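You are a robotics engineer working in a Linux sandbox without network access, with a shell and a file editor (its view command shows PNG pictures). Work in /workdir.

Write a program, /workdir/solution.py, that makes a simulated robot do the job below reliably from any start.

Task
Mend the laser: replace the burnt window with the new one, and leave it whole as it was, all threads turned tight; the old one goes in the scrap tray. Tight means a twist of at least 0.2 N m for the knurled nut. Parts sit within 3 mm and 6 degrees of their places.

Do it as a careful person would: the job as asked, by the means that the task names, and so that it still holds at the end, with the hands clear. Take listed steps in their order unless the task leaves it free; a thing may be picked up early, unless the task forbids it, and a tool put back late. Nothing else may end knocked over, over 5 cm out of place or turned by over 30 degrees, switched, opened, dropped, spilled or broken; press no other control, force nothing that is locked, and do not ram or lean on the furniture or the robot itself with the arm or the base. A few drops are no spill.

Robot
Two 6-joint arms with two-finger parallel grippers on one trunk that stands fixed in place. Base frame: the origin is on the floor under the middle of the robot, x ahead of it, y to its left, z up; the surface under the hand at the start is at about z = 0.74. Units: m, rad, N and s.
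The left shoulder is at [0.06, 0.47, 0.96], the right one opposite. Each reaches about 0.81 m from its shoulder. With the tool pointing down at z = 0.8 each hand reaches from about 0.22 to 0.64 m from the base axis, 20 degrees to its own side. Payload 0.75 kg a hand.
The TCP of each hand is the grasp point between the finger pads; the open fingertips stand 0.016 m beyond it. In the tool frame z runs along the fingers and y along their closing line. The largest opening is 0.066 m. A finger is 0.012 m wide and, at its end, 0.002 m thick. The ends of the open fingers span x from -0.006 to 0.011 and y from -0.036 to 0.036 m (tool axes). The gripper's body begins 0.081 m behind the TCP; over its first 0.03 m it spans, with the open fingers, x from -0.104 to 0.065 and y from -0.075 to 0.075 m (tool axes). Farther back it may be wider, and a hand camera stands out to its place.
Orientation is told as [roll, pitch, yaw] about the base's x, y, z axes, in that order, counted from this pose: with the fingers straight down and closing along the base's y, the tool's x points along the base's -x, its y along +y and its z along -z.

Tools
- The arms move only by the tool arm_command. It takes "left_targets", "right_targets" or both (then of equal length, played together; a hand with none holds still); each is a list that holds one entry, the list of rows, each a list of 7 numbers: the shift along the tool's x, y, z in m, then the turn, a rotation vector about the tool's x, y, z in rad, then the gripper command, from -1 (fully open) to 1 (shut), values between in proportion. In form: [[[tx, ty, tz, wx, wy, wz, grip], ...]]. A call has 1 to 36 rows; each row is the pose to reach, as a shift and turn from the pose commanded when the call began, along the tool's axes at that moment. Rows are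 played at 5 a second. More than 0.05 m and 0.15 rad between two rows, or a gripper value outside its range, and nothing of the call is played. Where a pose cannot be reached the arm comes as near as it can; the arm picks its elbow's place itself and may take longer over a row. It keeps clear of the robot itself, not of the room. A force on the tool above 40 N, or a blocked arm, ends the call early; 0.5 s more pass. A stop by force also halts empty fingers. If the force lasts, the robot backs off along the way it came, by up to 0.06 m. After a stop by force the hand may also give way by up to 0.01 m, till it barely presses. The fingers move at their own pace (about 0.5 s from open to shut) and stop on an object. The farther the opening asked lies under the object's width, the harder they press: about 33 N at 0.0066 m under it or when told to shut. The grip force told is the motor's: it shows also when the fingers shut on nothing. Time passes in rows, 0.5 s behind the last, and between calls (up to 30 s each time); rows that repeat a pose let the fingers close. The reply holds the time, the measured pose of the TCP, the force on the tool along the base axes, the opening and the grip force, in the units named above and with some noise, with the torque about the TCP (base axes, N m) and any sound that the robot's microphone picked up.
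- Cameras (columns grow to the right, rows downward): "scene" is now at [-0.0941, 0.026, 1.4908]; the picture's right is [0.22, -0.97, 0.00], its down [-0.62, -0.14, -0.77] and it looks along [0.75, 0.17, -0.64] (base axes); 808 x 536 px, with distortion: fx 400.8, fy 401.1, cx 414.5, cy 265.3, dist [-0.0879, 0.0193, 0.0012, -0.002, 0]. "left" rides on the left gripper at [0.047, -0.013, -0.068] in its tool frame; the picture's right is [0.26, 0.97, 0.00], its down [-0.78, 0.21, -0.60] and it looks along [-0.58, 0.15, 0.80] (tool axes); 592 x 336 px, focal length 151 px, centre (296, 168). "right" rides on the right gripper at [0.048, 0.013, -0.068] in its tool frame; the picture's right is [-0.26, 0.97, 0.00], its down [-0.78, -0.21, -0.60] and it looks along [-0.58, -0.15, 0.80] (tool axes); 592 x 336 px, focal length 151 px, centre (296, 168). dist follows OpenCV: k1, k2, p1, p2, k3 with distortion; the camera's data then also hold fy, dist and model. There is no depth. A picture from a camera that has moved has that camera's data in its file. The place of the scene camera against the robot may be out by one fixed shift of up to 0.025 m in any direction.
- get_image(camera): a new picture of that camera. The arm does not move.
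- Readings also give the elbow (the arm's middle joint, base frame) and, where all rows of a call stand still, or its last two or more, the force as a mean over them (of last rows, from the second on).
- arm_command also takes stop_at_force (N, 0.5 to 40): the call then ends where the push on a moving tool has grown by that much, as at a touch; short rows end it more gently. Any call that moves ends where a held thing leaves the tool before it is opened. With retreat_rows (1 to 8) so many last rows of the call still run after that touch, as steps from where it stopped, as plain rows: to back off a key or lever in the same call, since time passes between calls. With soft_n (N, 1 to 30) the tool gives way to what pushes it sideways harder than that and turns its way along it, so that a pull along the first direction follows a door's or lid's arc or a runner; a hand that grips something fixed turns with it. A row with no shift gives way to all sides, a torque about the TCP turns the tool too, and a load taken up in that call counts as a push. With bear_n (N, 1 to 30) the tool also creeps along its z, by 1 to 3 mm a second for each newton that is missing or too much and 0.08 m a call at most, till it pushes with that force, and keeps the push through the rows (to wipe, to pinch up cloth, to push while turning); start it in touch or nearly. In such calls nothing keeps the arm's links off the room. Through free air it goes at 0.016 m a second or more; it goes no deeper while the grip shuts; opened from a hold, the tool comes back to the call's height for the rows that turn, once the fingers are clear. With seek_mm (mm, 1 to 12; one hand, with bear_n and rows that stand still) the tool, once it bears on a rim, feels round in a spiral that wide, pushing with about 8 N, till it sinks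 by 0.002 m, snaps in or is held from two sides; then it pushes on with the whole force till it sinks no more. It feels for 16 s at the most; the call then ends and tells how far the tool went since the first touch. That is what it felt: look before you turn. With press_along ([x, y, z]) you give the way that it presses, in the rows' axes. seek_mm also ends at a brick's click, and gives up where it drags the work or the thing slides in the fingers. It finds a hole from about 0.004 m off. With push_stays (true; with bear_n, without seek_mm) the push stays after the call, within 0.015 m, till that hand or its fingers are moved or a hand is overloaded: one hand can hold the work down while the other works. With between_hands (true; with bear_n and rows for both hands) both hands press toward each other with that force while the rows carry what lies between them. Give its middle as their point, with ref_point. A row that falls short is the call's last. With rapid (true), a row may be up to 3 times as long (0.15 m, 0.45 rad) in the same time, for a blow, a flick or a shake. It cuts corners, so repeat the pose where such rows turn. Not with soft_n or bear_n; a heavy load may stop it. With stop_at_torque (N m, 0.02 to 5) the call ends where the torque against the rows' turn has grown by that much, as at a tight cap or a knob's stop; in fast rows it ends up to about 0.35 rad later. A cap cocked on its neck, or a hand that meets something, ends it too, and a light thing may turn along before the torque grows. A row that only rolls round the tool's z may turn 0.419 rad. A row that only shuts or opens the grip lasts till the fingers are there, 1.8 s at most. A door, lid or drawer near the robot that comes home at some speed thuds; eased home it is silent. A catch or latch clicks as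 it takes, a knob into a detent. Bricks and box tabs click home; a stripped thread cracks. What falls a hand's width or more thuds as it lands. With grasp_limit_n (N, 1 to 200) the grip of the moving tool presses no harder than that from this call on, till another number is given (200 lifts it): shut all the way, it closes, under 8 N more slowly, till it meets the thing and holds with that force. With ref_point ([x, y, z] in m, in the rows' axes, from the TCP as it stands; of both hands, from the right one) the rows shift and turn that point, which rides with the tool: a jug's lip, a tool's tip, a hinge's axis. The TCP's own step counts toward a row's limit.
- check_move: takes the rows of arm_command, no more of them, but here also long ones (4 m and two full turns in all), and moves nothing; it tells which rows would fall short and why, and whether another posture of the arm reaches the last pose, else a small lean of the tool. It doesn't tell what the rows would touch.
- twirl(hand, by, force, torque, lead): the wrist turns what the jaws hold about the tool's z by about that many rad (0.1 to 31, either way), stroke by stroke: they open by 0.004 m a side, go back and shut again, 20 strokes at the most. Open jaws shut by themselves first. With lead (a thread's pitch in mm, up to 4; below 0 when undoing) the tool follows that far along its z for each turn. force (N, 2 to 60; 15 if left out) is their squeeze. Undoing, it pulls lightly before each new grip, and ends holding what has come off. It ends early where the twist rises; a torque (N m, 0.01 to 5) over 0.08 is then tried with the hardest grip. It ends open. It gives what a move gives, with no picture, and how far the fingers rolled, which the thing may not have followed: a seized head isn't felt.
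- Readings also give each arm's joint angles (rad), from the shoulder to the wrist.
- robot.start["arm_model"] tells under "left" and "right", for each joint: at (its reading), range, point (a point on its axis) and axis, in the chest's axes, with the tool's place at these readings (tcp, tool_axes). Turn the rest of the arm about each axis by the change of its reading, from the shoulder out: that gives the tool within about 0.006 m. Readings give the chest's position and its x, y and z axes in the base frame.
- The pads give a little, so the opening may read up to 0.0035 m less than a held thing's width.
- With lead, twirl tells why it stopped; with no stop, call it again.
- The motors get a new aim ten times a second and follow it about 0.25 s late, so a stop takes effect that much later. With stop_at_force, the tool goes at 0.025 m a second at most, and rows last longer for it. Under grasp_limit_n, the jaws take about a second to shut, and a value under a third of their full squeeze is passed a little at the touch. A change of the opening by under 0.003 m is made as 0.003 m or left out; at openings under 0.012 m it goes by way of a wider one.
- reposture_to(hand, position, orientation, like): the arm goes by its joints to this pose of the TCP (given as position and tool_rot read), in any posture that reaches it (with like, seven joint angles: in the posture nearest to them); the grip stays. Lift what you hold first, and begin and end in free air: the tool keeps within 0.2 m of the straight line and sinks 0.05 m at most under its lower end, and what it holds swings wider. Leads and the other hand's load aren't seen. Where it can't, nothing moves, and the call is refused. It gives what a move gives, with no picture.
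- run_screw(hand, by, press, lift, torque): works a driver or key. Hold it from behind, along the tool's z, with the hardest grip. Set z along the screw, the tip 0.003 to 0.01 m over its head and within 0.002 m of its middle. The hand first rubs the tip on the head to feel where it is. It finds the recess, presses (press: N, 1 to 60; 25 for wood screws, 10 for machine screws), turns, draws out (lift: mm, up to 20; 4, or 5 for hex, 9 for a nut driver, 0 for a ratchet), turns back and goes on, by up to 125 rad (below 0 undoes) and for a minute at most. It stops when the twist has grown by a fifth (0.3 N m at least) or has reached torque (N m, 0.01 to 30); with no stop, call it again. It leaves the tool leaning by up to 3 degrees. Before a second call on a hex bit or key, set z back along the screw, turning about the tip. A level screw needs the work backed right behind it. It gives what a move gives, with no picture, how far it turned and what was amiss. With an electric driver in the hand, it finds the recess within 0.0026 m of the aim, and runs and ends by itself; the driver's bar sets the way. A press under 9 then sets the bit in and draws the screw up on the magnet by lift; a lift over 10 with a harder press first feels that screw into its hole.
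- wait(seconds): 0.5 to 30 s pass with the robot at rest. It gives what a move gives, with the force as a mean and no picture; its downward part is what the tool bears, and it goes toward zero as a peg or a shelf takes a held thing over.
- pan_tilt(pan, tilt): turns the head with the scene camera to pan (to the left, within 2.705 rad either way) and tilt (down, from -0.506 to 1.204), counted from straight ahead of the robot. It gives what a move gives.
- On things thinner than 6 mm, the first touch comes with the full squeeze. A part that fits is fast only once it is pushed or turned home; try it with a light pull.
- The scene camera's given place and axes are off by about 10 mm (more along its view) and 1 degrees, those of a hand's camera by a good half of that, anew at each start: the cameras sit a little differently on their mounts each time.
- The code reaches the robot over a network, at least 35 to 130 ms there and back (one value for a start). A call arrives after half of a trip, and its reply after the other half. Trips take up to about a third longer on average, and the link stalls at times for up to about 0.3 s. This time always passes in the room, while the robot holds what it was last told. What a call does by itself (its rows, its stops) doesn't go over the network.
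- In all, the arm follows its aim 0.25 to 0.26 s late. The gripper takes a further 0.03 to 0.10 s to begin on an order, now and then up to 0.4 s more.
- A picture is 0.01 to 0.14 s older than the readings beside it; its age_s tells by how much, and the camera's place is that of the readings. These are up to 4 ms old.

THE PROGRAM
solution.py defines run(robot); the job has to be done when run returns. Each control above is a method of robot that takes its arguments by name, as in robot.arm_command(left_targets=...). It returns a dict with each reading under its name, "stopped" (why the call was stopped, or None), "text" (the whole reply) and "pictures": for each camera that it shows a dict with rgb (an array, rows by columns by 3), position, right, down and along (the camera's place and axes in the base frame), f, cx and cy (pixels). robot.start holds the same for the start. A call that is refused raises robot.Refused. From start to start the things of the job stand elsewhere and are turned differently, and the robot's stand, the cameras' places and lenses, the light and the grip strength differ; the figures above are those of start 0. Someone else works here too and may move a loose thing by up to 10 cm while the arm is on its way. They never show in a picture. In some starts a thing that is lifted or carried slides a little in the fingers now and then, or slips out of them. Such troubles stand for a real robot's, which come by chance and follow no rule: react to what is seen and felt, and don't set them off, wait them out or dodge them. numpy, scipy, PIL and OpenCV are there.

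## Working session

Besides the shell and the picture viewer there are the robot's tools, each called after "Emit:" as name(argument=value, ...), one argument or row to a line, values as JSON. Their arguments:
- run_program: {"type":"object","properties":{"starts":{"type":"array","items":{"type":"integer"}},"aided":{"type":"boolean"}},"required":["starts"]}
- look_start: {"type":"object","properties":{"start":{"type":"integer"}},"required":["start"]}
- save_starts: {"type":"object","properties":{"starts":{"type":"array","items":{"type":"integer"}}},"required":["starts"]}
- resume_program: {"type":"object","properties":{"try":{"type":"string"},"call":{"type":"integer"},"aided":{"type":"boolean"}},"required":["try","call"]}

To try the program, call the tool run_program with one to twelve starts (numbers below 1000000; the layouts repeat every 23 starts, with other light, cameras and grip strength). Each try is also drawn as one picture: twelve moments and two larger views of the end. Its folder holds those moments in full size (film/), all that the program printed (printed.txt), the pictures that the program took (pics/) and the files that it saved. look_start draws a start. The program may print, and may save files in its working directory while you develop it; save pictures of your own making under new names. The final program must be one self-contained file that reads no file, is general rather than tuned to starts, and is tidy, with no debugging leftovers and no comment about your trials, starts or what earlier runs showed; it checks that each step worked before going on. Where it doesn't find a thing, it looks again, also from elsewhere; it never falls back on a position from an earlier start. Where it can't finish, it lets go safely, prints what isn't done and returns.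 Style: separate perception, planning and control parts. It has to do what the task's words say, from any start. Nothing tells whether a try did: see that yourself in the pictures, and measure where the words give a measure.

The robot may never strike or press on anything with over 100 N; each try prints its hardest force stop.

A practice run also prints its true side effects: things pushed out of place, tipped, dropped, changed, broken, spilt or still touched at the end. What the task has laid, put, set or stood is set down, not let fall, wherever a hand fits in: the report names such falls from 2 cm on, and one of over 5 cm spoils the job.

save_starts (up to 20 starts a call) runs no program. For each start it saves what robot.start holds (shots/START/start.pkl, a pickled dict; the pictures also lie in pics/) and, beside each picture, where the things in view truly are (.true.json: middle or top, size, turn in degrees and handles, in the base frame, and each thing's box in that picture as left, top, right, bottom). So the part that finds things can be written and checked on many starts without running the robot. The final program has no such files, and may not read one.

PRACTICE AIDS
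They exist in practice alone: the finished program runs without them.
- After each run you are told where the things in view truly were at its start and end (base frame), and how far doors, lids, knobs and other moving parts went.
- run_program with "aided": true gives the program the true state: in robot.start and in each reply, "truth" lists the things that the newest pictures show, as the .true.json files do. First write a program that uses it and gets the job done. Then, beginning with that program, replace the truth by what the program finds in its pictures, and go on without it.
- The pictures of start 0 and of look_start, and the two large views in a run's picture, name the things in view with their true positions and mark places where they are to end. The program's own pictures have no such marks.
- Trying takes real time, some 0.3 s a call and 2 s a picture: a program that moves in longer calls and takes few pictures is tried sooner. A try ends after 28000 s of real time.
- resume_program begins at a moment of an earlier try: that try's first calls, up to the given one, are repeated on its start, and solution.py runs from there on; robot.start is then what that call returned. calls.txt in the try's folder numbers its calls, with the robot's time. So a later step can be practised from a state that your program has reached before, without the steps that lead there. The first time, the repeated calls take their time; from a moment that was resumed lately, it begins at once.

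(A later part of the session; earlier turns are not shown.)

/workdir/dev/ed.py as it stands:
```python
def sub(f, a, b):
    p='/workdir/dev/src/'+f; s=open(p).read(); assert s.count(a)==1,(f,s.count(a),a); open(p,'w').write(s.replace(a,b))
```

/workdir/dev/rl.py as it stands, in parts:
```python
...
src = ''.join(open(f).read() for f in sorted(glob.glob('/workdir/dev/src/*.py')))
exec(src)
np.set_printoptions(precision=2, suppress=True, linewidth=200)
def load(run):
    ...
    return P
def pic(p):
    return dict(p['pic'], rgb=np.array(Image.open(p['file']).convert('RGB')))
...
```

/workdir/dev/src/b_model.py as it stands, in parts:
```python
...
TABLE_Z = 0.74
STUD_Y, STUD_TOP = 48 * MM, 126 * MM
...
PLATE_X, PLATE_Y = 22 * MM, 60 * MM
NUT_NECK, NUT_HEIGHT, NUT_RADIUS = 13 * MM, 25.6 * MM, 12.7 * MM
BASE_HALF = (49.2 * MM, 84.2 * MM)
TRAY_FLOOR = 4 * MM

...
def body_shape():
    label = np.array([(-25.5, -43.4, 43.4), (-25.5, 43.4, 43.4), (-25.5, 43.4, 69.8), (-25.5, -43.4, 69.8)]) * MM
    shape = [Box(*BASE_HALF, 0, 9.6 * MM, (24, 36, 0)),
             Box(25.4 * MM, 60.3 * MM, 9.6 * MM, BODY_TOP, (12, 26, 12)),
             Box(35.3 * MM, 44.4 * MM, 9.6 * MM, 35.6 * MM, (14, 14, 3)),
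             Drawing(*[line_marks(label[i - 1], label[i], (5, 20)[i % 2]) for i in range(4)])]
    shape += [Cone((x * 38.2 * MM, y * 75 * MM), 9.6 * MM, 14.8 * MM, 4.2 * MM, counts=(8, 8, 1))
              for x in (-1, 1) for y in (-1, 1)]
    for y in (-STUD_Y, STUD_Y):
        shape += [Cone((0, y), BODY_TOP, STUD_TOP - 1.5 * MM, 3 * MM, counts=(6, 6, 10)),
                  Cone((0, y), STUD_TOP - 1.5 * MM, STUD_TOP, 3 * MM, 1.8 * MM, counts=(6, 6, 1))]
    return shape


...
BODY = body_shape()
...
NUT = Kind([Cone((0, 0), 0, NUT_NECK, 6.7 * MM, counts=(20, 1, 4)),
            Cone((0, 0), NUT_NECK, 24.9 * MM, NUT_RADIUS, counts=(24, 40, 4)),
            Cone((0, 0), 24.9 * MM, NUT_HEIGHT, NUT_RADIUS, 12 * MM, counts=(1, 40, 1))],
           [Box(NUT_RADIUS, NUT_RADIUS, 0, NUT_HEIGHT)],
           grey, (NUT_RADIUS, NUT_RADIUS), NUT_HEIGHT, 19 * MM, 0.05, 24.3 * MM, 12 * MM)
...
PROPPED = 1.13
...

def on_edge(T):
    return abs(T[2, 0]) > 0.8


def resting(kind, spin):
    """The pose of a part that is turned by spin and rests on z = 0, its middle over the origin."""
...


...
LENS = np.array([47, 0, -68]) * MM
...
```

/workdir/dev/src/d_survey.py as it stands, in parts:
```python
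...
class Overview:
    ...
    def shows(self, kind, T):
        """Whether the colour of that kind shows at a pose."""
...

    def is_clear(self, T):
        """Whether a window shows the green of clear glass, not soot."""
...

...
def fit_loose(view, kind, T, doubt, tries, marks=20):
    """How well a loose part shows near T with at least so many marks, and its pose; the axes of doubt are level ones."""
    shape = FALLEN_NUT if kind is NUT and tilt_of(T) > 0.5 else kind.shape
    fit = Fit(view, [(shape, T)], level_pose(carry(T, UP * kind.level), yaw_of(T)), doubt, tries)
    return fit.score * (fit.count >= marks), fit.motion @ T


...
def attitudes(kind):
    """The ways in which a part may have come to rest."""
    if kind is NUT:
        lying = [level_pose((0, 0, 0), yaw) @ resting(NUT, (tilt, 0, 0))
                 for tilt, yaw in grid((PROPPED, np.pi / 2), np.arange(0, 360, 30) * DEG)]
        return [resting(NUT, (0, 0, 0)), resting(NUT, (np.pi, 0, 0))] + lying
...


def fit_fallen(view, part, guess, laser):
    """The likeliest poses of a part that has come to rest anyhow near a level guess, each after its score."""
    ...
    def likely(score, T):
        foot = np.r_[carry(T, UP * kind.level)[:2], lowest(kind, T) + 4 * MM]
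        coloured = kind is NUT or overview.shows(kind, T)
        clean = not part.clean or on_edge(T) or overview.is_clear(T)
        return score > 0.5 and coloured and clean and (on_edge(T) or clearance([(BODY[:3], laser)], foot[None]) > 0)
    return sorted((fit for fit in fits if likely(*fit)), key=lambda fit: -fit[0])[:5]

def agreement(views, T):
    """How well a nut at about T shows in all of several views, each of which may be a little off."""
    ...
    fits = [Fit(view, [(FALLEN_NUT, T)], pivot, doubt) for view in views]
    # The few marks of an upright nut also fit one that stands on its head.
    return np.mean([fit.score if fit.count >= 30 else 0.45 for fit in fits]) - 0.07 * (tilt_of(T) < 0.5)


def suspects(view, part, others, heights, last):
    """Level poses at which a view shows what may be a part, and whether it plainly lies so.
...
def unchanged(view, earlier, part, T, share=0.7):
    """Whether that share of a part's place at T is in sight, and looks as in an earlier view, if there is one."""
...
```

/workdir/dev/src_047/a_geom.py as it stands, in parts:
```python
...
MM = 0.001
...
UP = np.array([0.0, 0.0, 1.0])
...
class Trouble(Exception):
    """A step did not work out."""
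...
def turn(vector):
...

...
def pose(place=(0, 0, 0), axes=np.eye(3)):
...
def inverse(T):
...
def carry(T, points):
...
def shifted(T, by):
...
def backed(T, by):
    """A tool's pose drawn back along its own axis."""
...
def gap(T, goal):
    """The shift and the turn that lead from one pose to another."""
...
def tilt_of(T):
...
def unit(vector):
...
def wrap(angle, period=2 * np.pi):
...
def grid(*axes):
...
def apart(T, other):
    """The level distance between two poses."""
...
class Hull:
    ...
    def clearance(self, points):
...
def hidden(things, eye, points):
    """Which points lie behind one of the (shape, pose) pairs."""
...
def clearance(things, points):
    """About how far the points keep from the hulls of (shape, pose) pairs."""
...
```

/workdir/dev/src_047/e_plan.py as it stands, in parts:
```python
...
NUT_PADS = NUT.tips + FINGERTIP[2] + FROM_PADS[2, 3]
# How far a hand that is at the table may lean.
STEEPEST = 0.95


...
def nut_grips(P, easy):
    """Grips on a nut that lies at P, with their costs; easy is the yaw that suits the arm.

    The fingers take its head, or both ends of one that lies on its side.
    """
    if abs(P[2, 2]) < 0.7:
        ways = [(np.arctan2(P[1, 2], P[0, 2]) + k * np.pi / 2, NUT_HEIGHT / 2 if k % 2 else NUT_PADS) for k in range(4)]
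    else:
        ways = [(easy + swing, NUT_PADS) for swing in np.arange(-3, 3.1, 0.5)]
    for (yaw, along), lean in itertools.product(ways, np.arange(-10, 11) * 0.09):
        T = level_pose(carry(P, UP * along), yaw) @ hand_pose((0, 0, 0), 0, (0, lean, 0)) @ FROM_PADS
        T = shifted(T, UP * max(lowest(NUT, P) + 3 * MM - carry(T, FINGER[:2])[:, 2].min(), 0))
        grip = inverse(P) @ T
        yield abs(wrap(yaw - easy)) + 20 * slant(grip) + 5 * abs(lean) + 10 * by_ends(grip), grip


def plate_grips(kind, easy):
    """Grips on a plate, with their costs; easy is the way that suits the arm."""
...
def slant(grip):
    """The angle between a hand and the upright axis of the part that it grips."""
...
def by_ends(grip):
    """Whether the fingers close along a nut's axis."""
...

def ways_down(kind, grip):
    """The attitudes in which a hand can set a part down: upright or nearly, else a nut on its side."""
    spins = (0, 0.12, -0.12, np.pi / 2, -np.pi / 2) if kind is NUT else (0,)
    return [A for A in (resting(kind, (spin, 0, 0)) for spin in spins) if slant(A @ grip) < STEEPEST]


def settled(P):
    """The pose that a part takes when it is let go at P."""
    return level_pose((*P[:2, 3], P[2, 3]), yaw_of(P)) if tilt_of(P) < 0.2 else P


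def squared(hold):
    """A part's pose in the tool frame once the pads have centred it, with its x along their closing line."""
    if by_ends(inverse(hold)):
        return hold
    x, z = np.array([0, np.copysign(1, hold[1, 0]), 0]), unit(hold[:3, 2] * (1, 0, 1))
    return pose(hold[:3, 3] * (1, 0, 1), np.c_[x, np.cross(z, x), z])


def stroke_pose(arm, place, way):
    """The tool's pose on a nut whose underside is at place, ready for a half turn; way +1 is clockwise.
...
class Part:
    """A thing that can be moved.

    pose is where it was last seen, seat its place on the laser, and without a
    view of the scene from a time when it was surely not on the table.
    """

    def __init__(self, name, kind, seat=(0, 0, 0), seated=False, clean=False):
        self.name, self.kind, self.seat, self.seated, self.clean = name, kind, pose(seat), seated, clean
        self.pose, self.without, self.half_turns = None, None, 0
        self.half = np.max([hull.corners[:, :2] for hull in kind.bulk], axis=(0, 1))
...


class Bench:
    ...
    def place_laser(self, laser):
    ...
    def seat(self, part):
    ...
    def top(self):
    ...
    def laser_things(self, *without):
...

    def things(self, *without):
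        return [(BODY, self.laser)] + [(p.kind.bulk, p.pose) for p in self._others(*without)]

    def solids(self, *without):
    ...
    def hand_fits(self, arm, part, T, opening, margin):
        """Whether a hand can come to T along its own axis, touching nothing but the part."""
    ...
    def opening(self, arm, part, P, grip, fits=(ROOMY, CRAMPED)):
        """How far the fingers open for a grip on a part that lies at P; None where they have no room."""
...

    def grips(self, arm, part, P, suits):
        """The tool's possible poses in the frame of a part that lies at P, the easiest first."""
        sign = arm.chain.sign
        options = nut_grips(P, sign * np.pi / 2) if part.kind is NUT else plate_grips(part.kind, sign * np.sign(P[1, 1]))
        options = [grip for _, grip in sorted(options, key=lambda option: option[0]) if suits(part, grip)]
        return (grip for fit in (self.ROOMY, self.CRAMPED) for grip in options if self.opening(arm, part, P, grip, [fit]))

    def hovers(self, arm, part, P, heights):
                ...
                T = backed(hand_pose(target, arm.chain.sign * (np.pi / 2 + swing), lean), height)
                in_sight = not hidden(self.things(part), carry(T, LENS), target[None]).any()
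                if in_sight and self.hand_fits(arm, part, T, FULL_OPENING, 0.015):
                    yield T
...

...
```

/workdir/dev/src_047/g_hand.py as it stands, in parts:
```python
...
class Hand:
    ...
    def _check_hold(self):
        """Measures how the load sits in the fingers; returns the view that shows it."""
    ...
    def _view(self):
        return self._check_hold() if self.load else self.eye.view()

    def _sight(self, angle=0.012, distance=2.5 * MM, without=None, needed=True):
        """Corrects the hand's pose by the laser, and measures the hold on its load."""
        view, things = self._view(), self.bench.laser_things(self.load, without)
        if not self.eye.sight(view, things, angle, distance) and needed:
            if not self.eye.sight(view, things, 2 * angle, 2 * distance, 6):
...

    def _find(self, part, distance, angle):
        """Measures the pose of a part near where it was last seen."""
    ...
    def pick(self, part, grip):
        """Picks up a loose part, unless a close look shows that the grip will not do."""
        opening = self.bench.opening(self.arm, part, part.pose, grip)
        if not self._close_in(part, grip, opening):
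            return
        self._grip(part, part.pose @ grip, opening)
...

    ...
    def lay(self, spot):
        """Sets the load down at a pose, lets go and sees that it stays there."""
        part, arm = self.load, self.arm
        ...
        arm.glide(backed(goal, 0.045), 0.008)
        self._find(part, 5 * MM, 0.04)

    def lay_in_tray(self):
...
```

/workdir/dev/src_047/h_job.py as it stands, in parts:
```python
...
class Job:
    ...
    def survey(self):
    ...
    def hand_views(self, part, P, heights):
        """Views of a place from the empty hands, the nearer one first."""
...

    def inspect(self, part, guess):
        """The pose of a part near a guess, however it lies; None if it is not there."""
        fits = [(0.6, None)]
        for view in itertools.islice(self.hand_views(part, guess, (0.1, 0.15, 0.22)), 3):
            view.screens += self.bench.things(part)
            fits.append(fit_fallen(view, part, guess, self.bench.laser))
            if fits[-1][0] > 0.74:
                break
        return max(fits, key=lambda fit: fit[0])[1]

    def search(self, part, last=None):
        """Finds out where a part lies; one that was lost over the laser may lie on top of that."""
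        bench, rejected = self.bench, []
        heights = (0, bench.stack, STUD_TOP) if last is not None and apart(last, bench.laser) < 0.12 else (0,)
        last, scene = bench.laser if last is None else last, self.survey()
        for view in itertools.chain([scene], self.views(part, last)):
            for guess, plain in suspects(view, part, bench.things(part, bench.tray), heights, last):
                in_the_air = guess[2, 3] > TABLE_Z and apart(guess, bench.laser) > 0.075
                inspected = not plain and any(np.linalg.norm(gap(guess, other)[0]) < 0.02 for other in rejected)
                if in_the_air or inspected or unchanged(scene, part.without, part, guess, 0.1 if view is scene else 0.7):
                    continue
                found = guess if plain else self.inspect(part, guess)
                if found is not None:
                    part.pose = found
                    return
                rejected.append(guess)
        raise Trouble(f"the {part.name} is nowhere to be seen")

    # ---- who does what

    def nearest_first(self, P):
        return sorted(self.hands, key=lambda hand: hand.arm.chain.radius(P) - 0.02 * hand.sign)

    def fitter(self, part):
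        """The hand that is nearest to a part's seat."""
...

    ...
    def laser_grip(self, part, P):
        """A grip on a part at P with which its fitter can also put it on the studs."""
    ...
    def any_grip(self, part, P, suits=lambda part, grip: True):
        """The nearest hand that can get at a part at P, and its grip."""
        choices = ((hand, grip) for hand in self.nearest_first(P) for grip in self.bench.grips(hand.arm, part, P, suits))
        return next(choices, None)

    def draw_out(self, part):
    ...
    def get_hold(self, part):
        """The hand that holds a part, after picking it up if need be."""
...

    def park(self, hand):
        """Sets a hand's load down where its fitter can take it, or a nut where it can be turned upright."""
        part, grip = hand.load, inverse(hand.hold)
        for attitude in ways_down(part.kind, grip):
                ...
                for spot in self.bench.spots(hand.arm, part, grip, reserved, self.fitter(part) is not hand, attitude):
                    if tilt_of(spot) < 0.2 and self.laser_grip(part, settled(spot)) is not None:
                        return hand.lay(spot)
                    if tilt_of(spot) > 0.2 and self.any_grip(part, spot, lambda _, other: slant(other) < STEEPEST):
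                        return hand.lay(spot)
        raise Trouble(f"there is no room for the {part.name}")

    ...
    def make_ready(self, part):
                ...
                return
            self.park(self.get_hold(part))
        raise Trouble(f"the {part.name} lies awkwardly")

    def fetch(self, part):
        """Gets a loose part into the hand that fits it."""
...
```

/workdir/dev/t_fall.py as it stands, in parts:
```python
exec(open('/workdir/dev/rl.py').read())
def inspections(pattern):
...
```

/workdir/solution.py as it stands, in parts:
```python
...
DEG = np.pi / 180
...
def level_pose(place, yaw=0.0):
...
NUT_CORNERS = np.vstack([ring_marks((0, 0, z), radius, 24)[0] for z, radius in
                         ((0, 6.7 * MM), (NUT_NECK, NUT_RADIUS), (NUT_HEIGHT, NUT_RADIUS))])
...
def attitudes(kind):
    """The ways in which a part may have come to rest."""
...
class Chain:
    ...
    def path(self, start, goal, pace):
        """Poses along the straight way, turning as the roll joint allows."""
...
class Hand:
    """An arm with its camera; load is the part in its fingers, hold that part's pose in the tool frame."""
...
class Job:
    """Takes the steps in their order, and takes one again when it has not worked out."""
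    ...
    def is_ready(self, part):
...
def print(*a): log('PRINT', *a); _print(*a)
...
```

View /tmp/a.png

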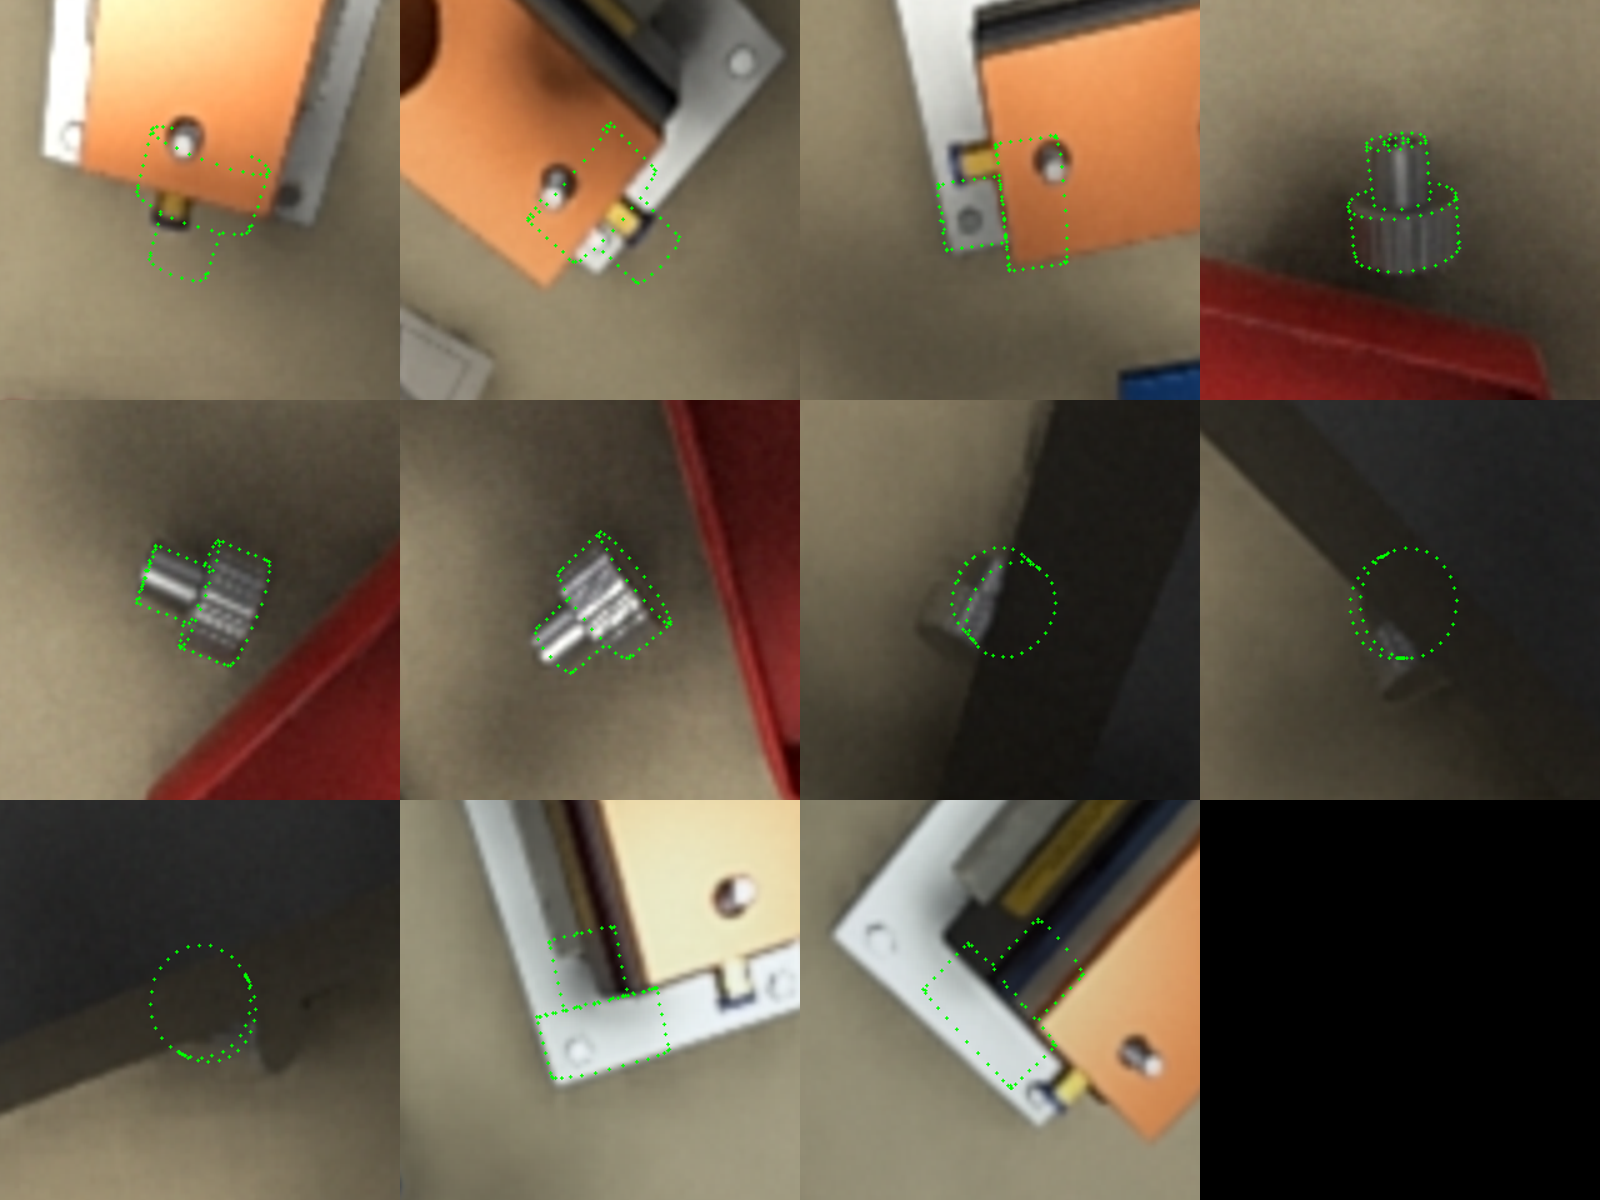

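```bash
cd /workdir; python3 - <<'E'
exec(open('/workdir/dev/ed.py').read())
S='/workdir/dev/src/'
sub('b_model.py','BASE_HALF = (49.2 * MM, 84.2 * MM)\n','BASE_HALF, BASE_TOP = (49.2 * MM, 84.2 * MM), 9.6 * MM\n')
s=open(S+'b_model.py').read().replace(', 9.6 * MM, ',', BASE_TOP, ').replace('(49.2 * MM, 84.2 * MM), BASE_TOP','(49.2 * MM, 84.2 * MM), 9.6 * MM'); open(S+'b_model.py','w').write(s)
sub('d_survey.py','''    if kind is NUT:
        fits = [fit_loose(view, kind, guess @ A, [0.03,''','''
    def over(half, T):
        return (abs(carry(inverse(laser) @ T, UP * kind.level)[:2]) < half).all()
    if kind is NUT:
        guess = shifted(guess, UP * max(TABLE_Z + BASE_TOP - guess[2, 3], 0) * over(BASE_HALF, guess))
        fits = [fit_loose(view, kind, guess @ A, [0.03,''')
sub('d_survey.py','''        coloured = kind is NUT or overview.shows(kind, T)
        clean = not part.clean or on_edge(T) or overview.is_clear(T)
        return score > 0.5 and coloured and clean and (on_edge(T) or clearance([(BODY[:3], laser)], foot[None]) > 0)
''','''        if score < 0.5 or not on_edge(T) and clearance([(BODY[:3], laser)], foot[None]) < 0:
            return False
        if kind is NUT:
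            return foot[2] < TABLE_Z + 0.04 or over((PLATE_X, PLATE_Y), T)
        return overview.shows(kind, T) and (not part.clean or on_edge(T) or overview.is_clear(T))
''')
sub('d_survey.py','''    # The few marks of an upright nut also fit one that stands on its head.
    return np.mean([fit.score if fit.count >= 30 else 0.45 for fit in fits]) - 0.07 * (tilt_of(T) < 0.5)
''','''    # The few marks of an upright nut also fit one that stands on its head, so that one gets a start.
    return np.mean([fit.score if fit.count >= 30 else 0.45 for fit in fits]) + 0.08 * (tilt_of(T) > 2.5)
''')
# ---- planning
sub('e_plan.py','''# How far a hand that is at the table may lean.
STEEPEST = 0.95
''','''# How far a hand that is at the table may lean: with its camera underneath, and with it on top.
LEANS = (-0.93, 0.68)
# The attitudes in which a nut may be let go, the most upright first.
NUT_RELEASES = [resting(NUT, (way * tilt, 0, 0))
                for tilt, way in grid((0, 0.12, 0.22, PROPPED, np.pi / 2, 1.78, 1.98, np.pi), (1, -1))[1:-1]]
''')
sub('e_plan.py','''    The fingers take its head, or both ends of one that lies on its side.
    """
    if abs(P[2, 2]) < 0.7:
        ways = [(np.arctan2(P[1, 2], P[0, 2]) + k * np.pi / 2, NUT_HEIGHT / 2 if k % 2 else NUT_PADS) for k in range(4)]
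    else:
        ways = [(easy + swing, NUT_PADS) for swing in np.arange(-3, 3.1, 0.5)]
    for (yaw, along), lean in itertools.product(ways, np.arange(-10, 11) * 0.09):
''','''    The fingers take its head, or both ends of one that lies level. Leaning
    one way to pick a fallen nut up, and the other to set it down, turns it.
    """
    if abs(P[2, 2]) < 0.7:
        ways = [(np.arctan2(P[1, 2], P[0, 2]) + k * np.pi / 2, NUT_HEIGHT / 2 if k % 2 else NUT_PADS)
                for k in range(0, 4, 1 if abs(P[2, 2]) < 0.2 else 2)]
    else:
        ways = [(easy + swing, NUT_PADS) for swing in np.arange(-3, 3.1, 0.5)]
    for (yaw, along), lean in itertools.product(ways, np.arange(-10, 8) * 0.09):
''')
sub('e_plan.py','''        yield abs(wrap(yaw - easy)) + 20 * slant(grip) + 5 * abs(lean) + 10 * by_ends(grip), grip
''','''        awkward = max(3 * lean, -6 * lean) + 5 * by_ends(grip) + 10 * (slant(grip) > 0.1)
        yield abs(wrap(yaw - easy)) + awkward + 10 * least_tilt(NUT, grip), grip
''')
s=open(S+'e_plan.py').read()
a=s.index('def ways_down('); b=s.index('def squared(')
s=s[:a]+'''def ways_down(kind, grip):
    """The attitudes in which a hand can set a part down, the most upright first."""
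    def possible(T):
        return LEANS[0] < np.arctan2(T[2, 0], -T[2, 2]) < LEANS[1] and abs(T[2, 1]) < 0.3
    return (A for A in NUT_RELEASES if possible(A @ grip)) if kind is NUT else [np.eye(4)]


def least_tilt(kind, grip):
    """How nearly upright a part can be set down once it is gripped so."""
    return min((tilt_of(A) for A in ways_down(kind, inverse(squared(inverse(grip))))), default=np.pi)


def settled(P):
    """The pose that a part takes when it is let go at P: it tips onto its base, or a nut onto its side."""
    tilt = tilt_of(P)
    rest = 0 if tilt < 0.3 else np.pi / 2 if 1.6 < tilt < 2.1 else tilt
    return pose(P[:3, 3], turn(unit(np.cross(UP, P[:3, 2])) * (rest - tilt)) @ P[:3, :3])


'''+s[b:]
open(S+'e_plan.py','w').write(s)
sub('e_plan.py','''    pose is where it was last seen, seat its place on the laser, and without a
    view of the scene from a time when it was surely not on the table.
''','''    pose is where it was last seen and seat its place on the laser; without is a
    view of the scene from a time when it was surely not on the table, and tried
    holds the tool's poses in the attempts to pick it up since it was last held.
''')
sub('e_plan.py','''self.pose, self.without, self.half_turns = None, None, 0''','''self.pose, self.without, self.tried, self.half_turns = None, None, [], 0''')
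sub('e_plan.py','''    def grips(self, arm, part, P, suits):
        """The tool's possible poses in the frame of a part that lies at P, the easiest first."""
        sign = arm.chain.sign
        options = nut_grips(P, sign * np.pi / 2) if part.kind is NUT else plate_grips(part.kind, sign * np.sign(P[1, 1]))
        options = [grip for _, grip in sorted(options, key=lambda option: option[0]) if suits(part, grip)]
        return (grip for fit in (self.ROOMY, self.CRAMPED) for grip in options if self.opening(arm, part, P, grip, [fit]))
''','''    def in_sight(self, part, P, T):
        """Whether a hand at T has a free sight of a part at P."""
        return not hidden(self.things(part), carry(T, LENS), carry(P, [UP * part.kind.level])).any()

    def grips(self, arm, part, P, suits):
        """The tool's possible poses in the frame of a part that lies at P, the easiest first."""
        sign = arm.chain.sign
        options = nut_grips(P, sign * np.pi / 2) if part.kind is NUT else plate_grips(part.kind, sign * np.sign(P[1, 1]))

        def rank(option):
            T = P @ option[1]
            failures = sum(apart(T, other) < 0.02 and T[:3, 0] @ other[:3, 0] > 0.85 for other in part.tried)
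            return failures > 1, option[0]
        options = [grip for _, grip in sorted(options, key=rank) if suits(part, grip)]
        return (grip for fit in (self.ROOMY, self.CRAMPED) for grip in options
                if self.opening(arm, part, P, grip, [fit]) and self.in_sight(part, P, backed(P @ grip, 0.08)))
''')
sub('e_plan.py','''                in_sight = not hidden(self.things(part), carry(T, LENS), target[None]).any()
                if in_sight and self.hand_fits(''','''                if self.in_sight(part, P, T) and self.hand_fits(''')
sub('e_plan.py','''    def things(self, *without):''','''    def buried(self):
        """The plates that lie under another one."""
        return sorted(self.plates, key=lambda plate: plate.seat[2, 3])[:-1]

    def things(self, *without):''')
# ---- hand
sub('g_hand.py','''        view, things = self._view(), self.bench.laser_things(self.load, without)
''','''        # Seen from above, the seams between the plates crowd together and would mislead the fit.
        view, buried = self._view(), self.bench.buried()
        view.screens += [(plate.kind.shape, plate.pose) for plate in buried]
        things = self.bench.laser_things(self.load, without, *buried)
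''')
sub('g_hand.py','''        opening = self.bench.opening(self.arm, part, part.pose, grip)
        if not''','''        opening = self.bench.opening(self.arm, part, part.pose, grip)
        part.tried.append(part.pose @ grip)
        if not''')
sub('g_hand.py','''        self._check_hold()
        part.pose = None

    def topple''','''        self._check_hold()
        part.pose, part.tried = None, []

    def topple''')
sub('g_hand.py','''        """Sets the load down at a pose, lets go and sees that it stays there."""''','''        """Sets the load down at a pose and lets go; sees that it stays there if it stands upright."""''')
sub('g_hand.py','''        self._find(part, 5 * MM, 0.04)
''','''        if upright(part.pose):
            self._find(part, 5 * MM, 0.04)
''')
sub('b_model.py','''def on_edge(T):''','''def upright(T):
    return T[2, 2] > 0.9


def on_edge(T):''')
sub('d_survey.py','kind is NUT and tilt_of(T) > 0.5 else','kind is NUT and not upright(T) else')
# ---- job
s=open(S+'h_job.py').read()
a=s.index('    def inspect('); b=s.index('    # ---- who does what')
s=s[:a]+'''    def inspect(self, part, guess):
        """How surely a part lies near a guess, in whatever way, and its pose. A nut has to show in two views."""
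        views, fits, best = [], [], (0.0, None)
        for view in itertools.islice(self.hand_views(part, guess, (0.1, 0.15, 0.22)), 3):
            view.screens += self.bench.things(part)
            views.append(view)
            fits += fit_fallen(view, part, guess, self.bench.laser)
            best = max(((agreement(views, T) if part.kind is NUT else score, T) for score, T in fits),
                       key=lambda fit: fit[0], default=best)
            if best[0] > 0.74 and len(views) > (part.kind is NUT):
                break
        return best

    def search(self, part, last=None):
        """Finds out where a part lies; one that was lost over the laser may lie on top of that."""
        bench, inspected = self.bench, []
        heights = (0, bench.stack, STUD_TOP) if last is not None and apart(last, bench.laser) < 0.12 else (0,)
        last, scene, best = bench.laser if last is None else last, self.survey(), (0.55, None)
        for view in itertools.chain([scene], self.views(part, last)):
            for guess, plain in suspects(view, part, bench.things(part, bench.tray), heights, last):
                in_the_air = guess[2, 3] > TABLE_Z and apart(guess, bench.laser) > 0.075
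                known = not plain and any(np.linalg.norm(gap(guess, other)[0]) < 0.02 for other in inspected)
                if in_the_air or known or unchanged(scene, part.without, part, guess, 0.1 if view is scene else 0.7):
                    continue
                best = max(best, (1.0, guess) if plain else self.inspect(part, guess), key=lambda fit: fit[0])
                inspected.append(guess)
                if best[0] > 0.6:
                    part.pose = best[1]
                    return
        if best[1] is None:
            raise Trouble(f"the {part.name} is nowhere to be seen")
        part.pose = best[1]

'''+s[b:]
open(S+'h_job.py','w').write(s)
sub('h_job.py','''        """The nearest hand that can get at a part at P, and its grip."""
        choices = ((hand, grip) for hand in self.nearest_first(P) for grip in self.bench.grips(hand.arm, part, P, suits))
        return next(choices, None)
''','''        """A hand that can get at a part at P, and its grip: the nearer hand, unless the other can turn a nut farther."""
        choices = [(hand, grip) for hand in self.nearest_first(P)
                   for grip in itertools.islice(self.bench.grips(hand.arm, part, P, suits), 1)]
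        return min(choices, key=lambda choice: round(least_tilt(part.kind, choice[1])), default=None)
''')
sub('h_job.py','''    def park(self, hand):
        """Sets a hand's load down where its fitter can take it, or a nut where it can be turned upright."""
''','''    def leads_on(self, part, P):
        """Whether its fitter can take a part from P, or a hand can turn a fallen nut a stage farther from there."""
        if upright(P):
            return self.laser_grip(part, P) is not None
        return self.any_grip(part, P, lambda _, grip: least_tilt(NUT, grip) < tilt_of(P) - 0.9) is not None

    def park(self, hand):
        """Sets a hand's load down on the table, as upright as it can."""
''')
sub('h_job.py','''                    if tilt_of(spot) < 0.2 and self.laser_grip(part, settled(spot)) is not None:
                        return hand.lay(spot)
                    if tilt_of(spot) > 0.2 and self.any_grip(part, spot, lambda _, other: slant(other) < STEEPEST):
                        return hand.lay(spot)
''','''                    if self.leads_on(part, settled(spot)):
                        return hand.lay(spot)
''')
sub('h_job.py','''            self.park(self.get_hold(part))
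        raise''','''            self.park(self.get_hold(part))
            if not upright(part.pose):
                self.search(part, part.pose)
        raise''')
E
grep -n "BASE_TOP" dev/src/b_model.py; sed -i 's/f.= inspect {_P(g)} -> {_P(r)} {_tr(p)}./f"= inspect {_P(g)} -> {r[0]:.2f} {_P(r[1])} {_tr(p)}"/' dev/dbg.py; grep -n inspect dev/dbg.py; dev/mk.sh; cat dev/t_nut.py
```

```text
12:BASE_HALF, BASE_TOP = (49.2 * MM, 84.2 * MM), 9.6 * MM
23:    shape = [Box(*BASE_HALF, 0, BASE_TOP, (24, 36, 0)),
24:             Box(25.4 * MM, 60.3 * MM, BASE_TOP, BODY_TOP, (12, 26, 12)),
25:             Box(35.3 * MM, 44.4 * MM, BASE_TOP, 35.6 * MM, (14, 14, 3)),
27:    shape += [Cone((x * 38.2 * MM, y * 75 * MM), BASE_TOP, 14.8 * MM, 4.2 * MM, counts=(8, 8, 1))
import sys; sys.path.insert(0,'/workdir')
from solution import *
import pickle, time
class R: start=pickle.load(open('/workdir/shots/0/start.pkl','rb'))
j=Job(R); b=j.bench; b.place_laser(level_pose((0.443,0.01,0.74))); b.tray.pose=level_pose((0.448,0.28,0.74))
nut=b.nuts[0]; nut.seated=False
A=attitudes(NUT); A=A[:2]+A[2:8:2]+A[9::3]
ys=[-0.3,-0.15,-0.1,-0.05,0.01,0.07,0.12,0.16,0.28,0.4]
print('    ',ys)
for x in [0.18,0.195,0.21,0.23,0.25,0.3,0.36,0.378,0.44,0.508,0.53,0.57,0.6]:
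    row=[]
    for y in ys:
        if abs(x-0.443)<0.062 and abs(y-0.01)<0.097: row.append('laser  '); continue
        s=''
        for a in A:
            c=j.any_grip(nut,level_pose((x,y,0.74))@a)
            s+='.' if c is None else 'e' if by_ends(c[1]) else str(int(slant(c[1])/0.35))
        row.append(s)
    print(f'{x:.3f}',' '.join(row),flush=True)
```

```bash
cd /workdir; python3 - <<'E'
exec(open('/workdir/dev/ed.py').read())
sub('e_plan.py','''        return (grip for fit in (self.ROOMY, self.CRAMPED) for grip in options
                if self.opening(arm, part, P, grip, [fit]) and self.in_sight(part, P, backed(P @ grip, 0.08)))
''','''        for fit, grip in itertools.product((self.ROOMY, self.CRAMPED), options):
            if self.opening(arm, part, P, grip, [fit]):
                if fit is self.CRAMPED or self.in_sight(part, P, backed(P @ grip, 0.08)):
                    yield grip
''')
E
dev/mk.sh; cat > dev/t_nut.py <<'E'
import sys; sys.path.insert(0,'/workdir')
from solution import *
import pickle, time
class R: start=pickle.load(open('/workdir/shots/0/start.pkl','rb'))
exec(open('/workdir/dev/rl.py').read().split("def pic(")[0].split("np.set_printoptions")[0].replace("exec(src)",""))
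d={}; exec(open('/workdir/runs/047_start316/state10_255.py').read(),d); st=pickle.loads(zlib.decompress(base64.b64decode(d['STATE'])))
j=Job(R); b=j.bench; b.place_laser(st['laser']); b.bare=np.unpackbits(st['bare'])[:190*420].reshape(190,420).astype(bool)
for p,v in zip(b.parts,st['parts']): p.pose,p.seated,p.half_turns=v
nut=b.nuts[1]; nut.seated=False
def lay(self,spot): self.load.pose=settled(spot); self.load=None; LOG.append(f'{tilt_of(spot)/DEG:.0f}')
Hand.lay=lay
rng=np.random.default_rng(int(sys.argv[1])); A=attitudes(NUT)
for k in range(int(sys.argv[2])):
    x,y=rng.uniform(0.19,0.6),rng.uniform(-0.45,0.45); a=A[rng.choice([1,1,1,1,1,1,1,1]+list(range(26)))]
    P=level_pose((x,y,0.74),rng.uniform(0,6))@a
    if clearance(b.solids(nut),carry(P,NUT_CORNERS))<0: continue
    nut.pose=P; LOG=[]; t=time.time()
    try:
        for _ in range(5):
            if j.is_ready(nut): break
            c=j.any_grip(nut,nut.pose)
            if not c: raise Trouble('no grip')
            T=nut.pose@c[1]; LOG.append(f'{c[0].arm.side[0]}{np.degrees(np.arctan2(T[2,0],-T[2,2])):+.0f}'+'e'*int(by_ends(c[1])))
            c[0].load,c[0].hold=nut,squared(inverse(c[1])); nut.pose=None
            try: j.park(c[0])
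            finally: c[0].load=None
        else: LOG.append('LOOP')
    except Trouble as e: LOG.append(str(e).upper())
    print(f'{x:.2f} {y:+.2f} t{tilt_of(P)/DEG:3.0f}',' '.join(LOG),f'{time.time()-t:.1f}s',flush=True)
E
export OMP_NUM_THREADS=1 OPENBLAS_NUM_THREADS=1; python3 dev/t_nut.py 1 36 > /tmp/o1 & python3 dev/t_nut.py 2 36 > /tmp/o2; wait; paste /tmp/o1 /tmp/o2 | expand -t 60
```

```text
0.40 +0.41 t180 l+26 102 l+31 7 1.2s                        0.30 -0.18 t 65 r+15 0 0.4s
0.32 -0.07 t180 r+26 102 r+31 7 0.8s                        0.21 -0.20 t180 r+31 102 r+31 7 0.8s
0.36 +0.04 t180 l+26 102 l+31 7 1.2s                        0.25 -0.06 t 90 r+5 65 r+0 65 r+0 65 r+0 65 r+0 65 LOOP 2.6s
0.41 -0.15 t180 r+26 102 r+31 7 0.8s                        0.36 +0.12 t 90 l-26 65 l+5 7 0.7s
0.31 -0.04 t 90 r+0 65 r+0 65 r+0 65 r+0 65 r+0 65 LOOP 2.5s                                                            0.35 -0.28 t 90 r+31 7 0.4s
0.27 -0.21 t180 r+26 102 r+31 7 0.7s                        0.57 -0.03 t 90 NO GRIP 0.1s
0.30 -0.01 t180 l+26 102 l+31 7 1.1s                        0.23 -0.36 t 90 r+15 90 r+0 65 r+0 65 r+0 65 r+0 65 LOOP 5.0s
0.26 +0.42 t 65 l-26 0 0.3s                                 0.47 +0.31 t180 l+26 102 l+31 7 1.2s
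0.45 +0.25 t 65 l+15 0 0.3s                                 0.36 +0.01 t 90 l+10 65 l-15 13 0.6s
0.57 -0.41 t 90 r+31 7 0.4s                                 0.37 +0.35 t 65 NO GRIP 0.4s
0.22 +0.13 t 65 l-52 0 0.3s                                 0.53 -0.00 t180 NO GRIP 0.7s
0.43 -0.22 t 65 r+15 0 0.4s                                 0.40 -0.26 t 90 r+31 7 0.4s
0.53 +0.16 t 90 l-0 65 l+5 7 0.6s                           0.21 +0.18 t 65 NO GRIP 0.0s
0.52 -0.28 t 90 r+26 13 0.3s                                0.53 -0.10 t 65 r-41 65 r+15 0 0.9s
0.54 +0.33 t 90 l+0e 90 r+31 7 1.2s                         0.43 +0.24 t 90 l+31 7 0.7s
0.30 -0.44 t 90 r+31 7 0.4s                                 0.26 -0.29 t 65 r-0 65 r+0 65 r+0 65 r+0 65 r+0 65 LOOP 2.6s
0.45 +0.27 t180 l+26 102 l+31 7 1.4s                        0.24 -0.43 t 90 r+15 90 r+0 65 r+0 65 r+0 65 r+0 65 LOOP 4.9s
0.25 -0.02 t 65 NO GRIP 0.0s                                0.37 -0.01 t 90 l-31e 90 r+31 7 1.0s
0.43 -0.43 t 90 r+31 7 0.4s                                 0.40 +0.39 t 90 l-10 65 l+5 7 0.8s
0.57 +0.29 t 65 l+5 7 0.3s                                  0.31 +0.38 t 65 l+15 0 0.3s
0.29 +0.24 t 90 l+0 65 l-15 13 0.5s                         0.20 -0.18 t 65 r+36 0 0.4s
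0.53 -0.39 t 90 r-52 0 0.3s                                 0.24 -0.40 t180 r+26 102 r+31 7 0.8s
0.34 -0.16 t 90 r+31 7 0.4s                                 0.37 -0.16 t  0  0.0s
0.26 -0.09 t 65 r-0 65 r+0 65 r+0 65 r+0 65 r+0 65 LOOP 2.5s                                                            0.34 +0.02 t180 l+26 102 l+31 7 1.2s
0.36 -0.35 t180 r+26 102 r+31 7 0.8s                        0.25 -0.26 t 90 r+10 65 r+0 65 r+0 65 r+0 65 r+0 65 LOOP 2.5s
0.35 +0.20 t 65 l-26 0 0.3s                                 0.44 -0.19 t 65 r+15 0 0.4s
0.55 +0.12 t 90 l-5 65 l-15 13 0.6s                         0.58 -0.40 t 90 r+31 7 0.3s
0.29 -0.22 t180 r+26 102 r+31 7 0.7s                        0.51 -0.39 t180 r+26 102 r+31 7 0.7s
0.30 +0.24 t180 l+26 102 l+31 7 1.1s                        0.52 -0.40 t 90 r+31 7 0.4s
0.34 -0.07 t 90 r+31 7 0.4s                                 0.44 -0.37 t180 r+26 102 r+31 7 0.8s
0.38 +0.08 t 65 l-21 65 l+15 0 0.7s                         0.35 -0.05 t  0  0.1s
0.34 -0.05 t 90 r+31 7 0.4s                                 
```

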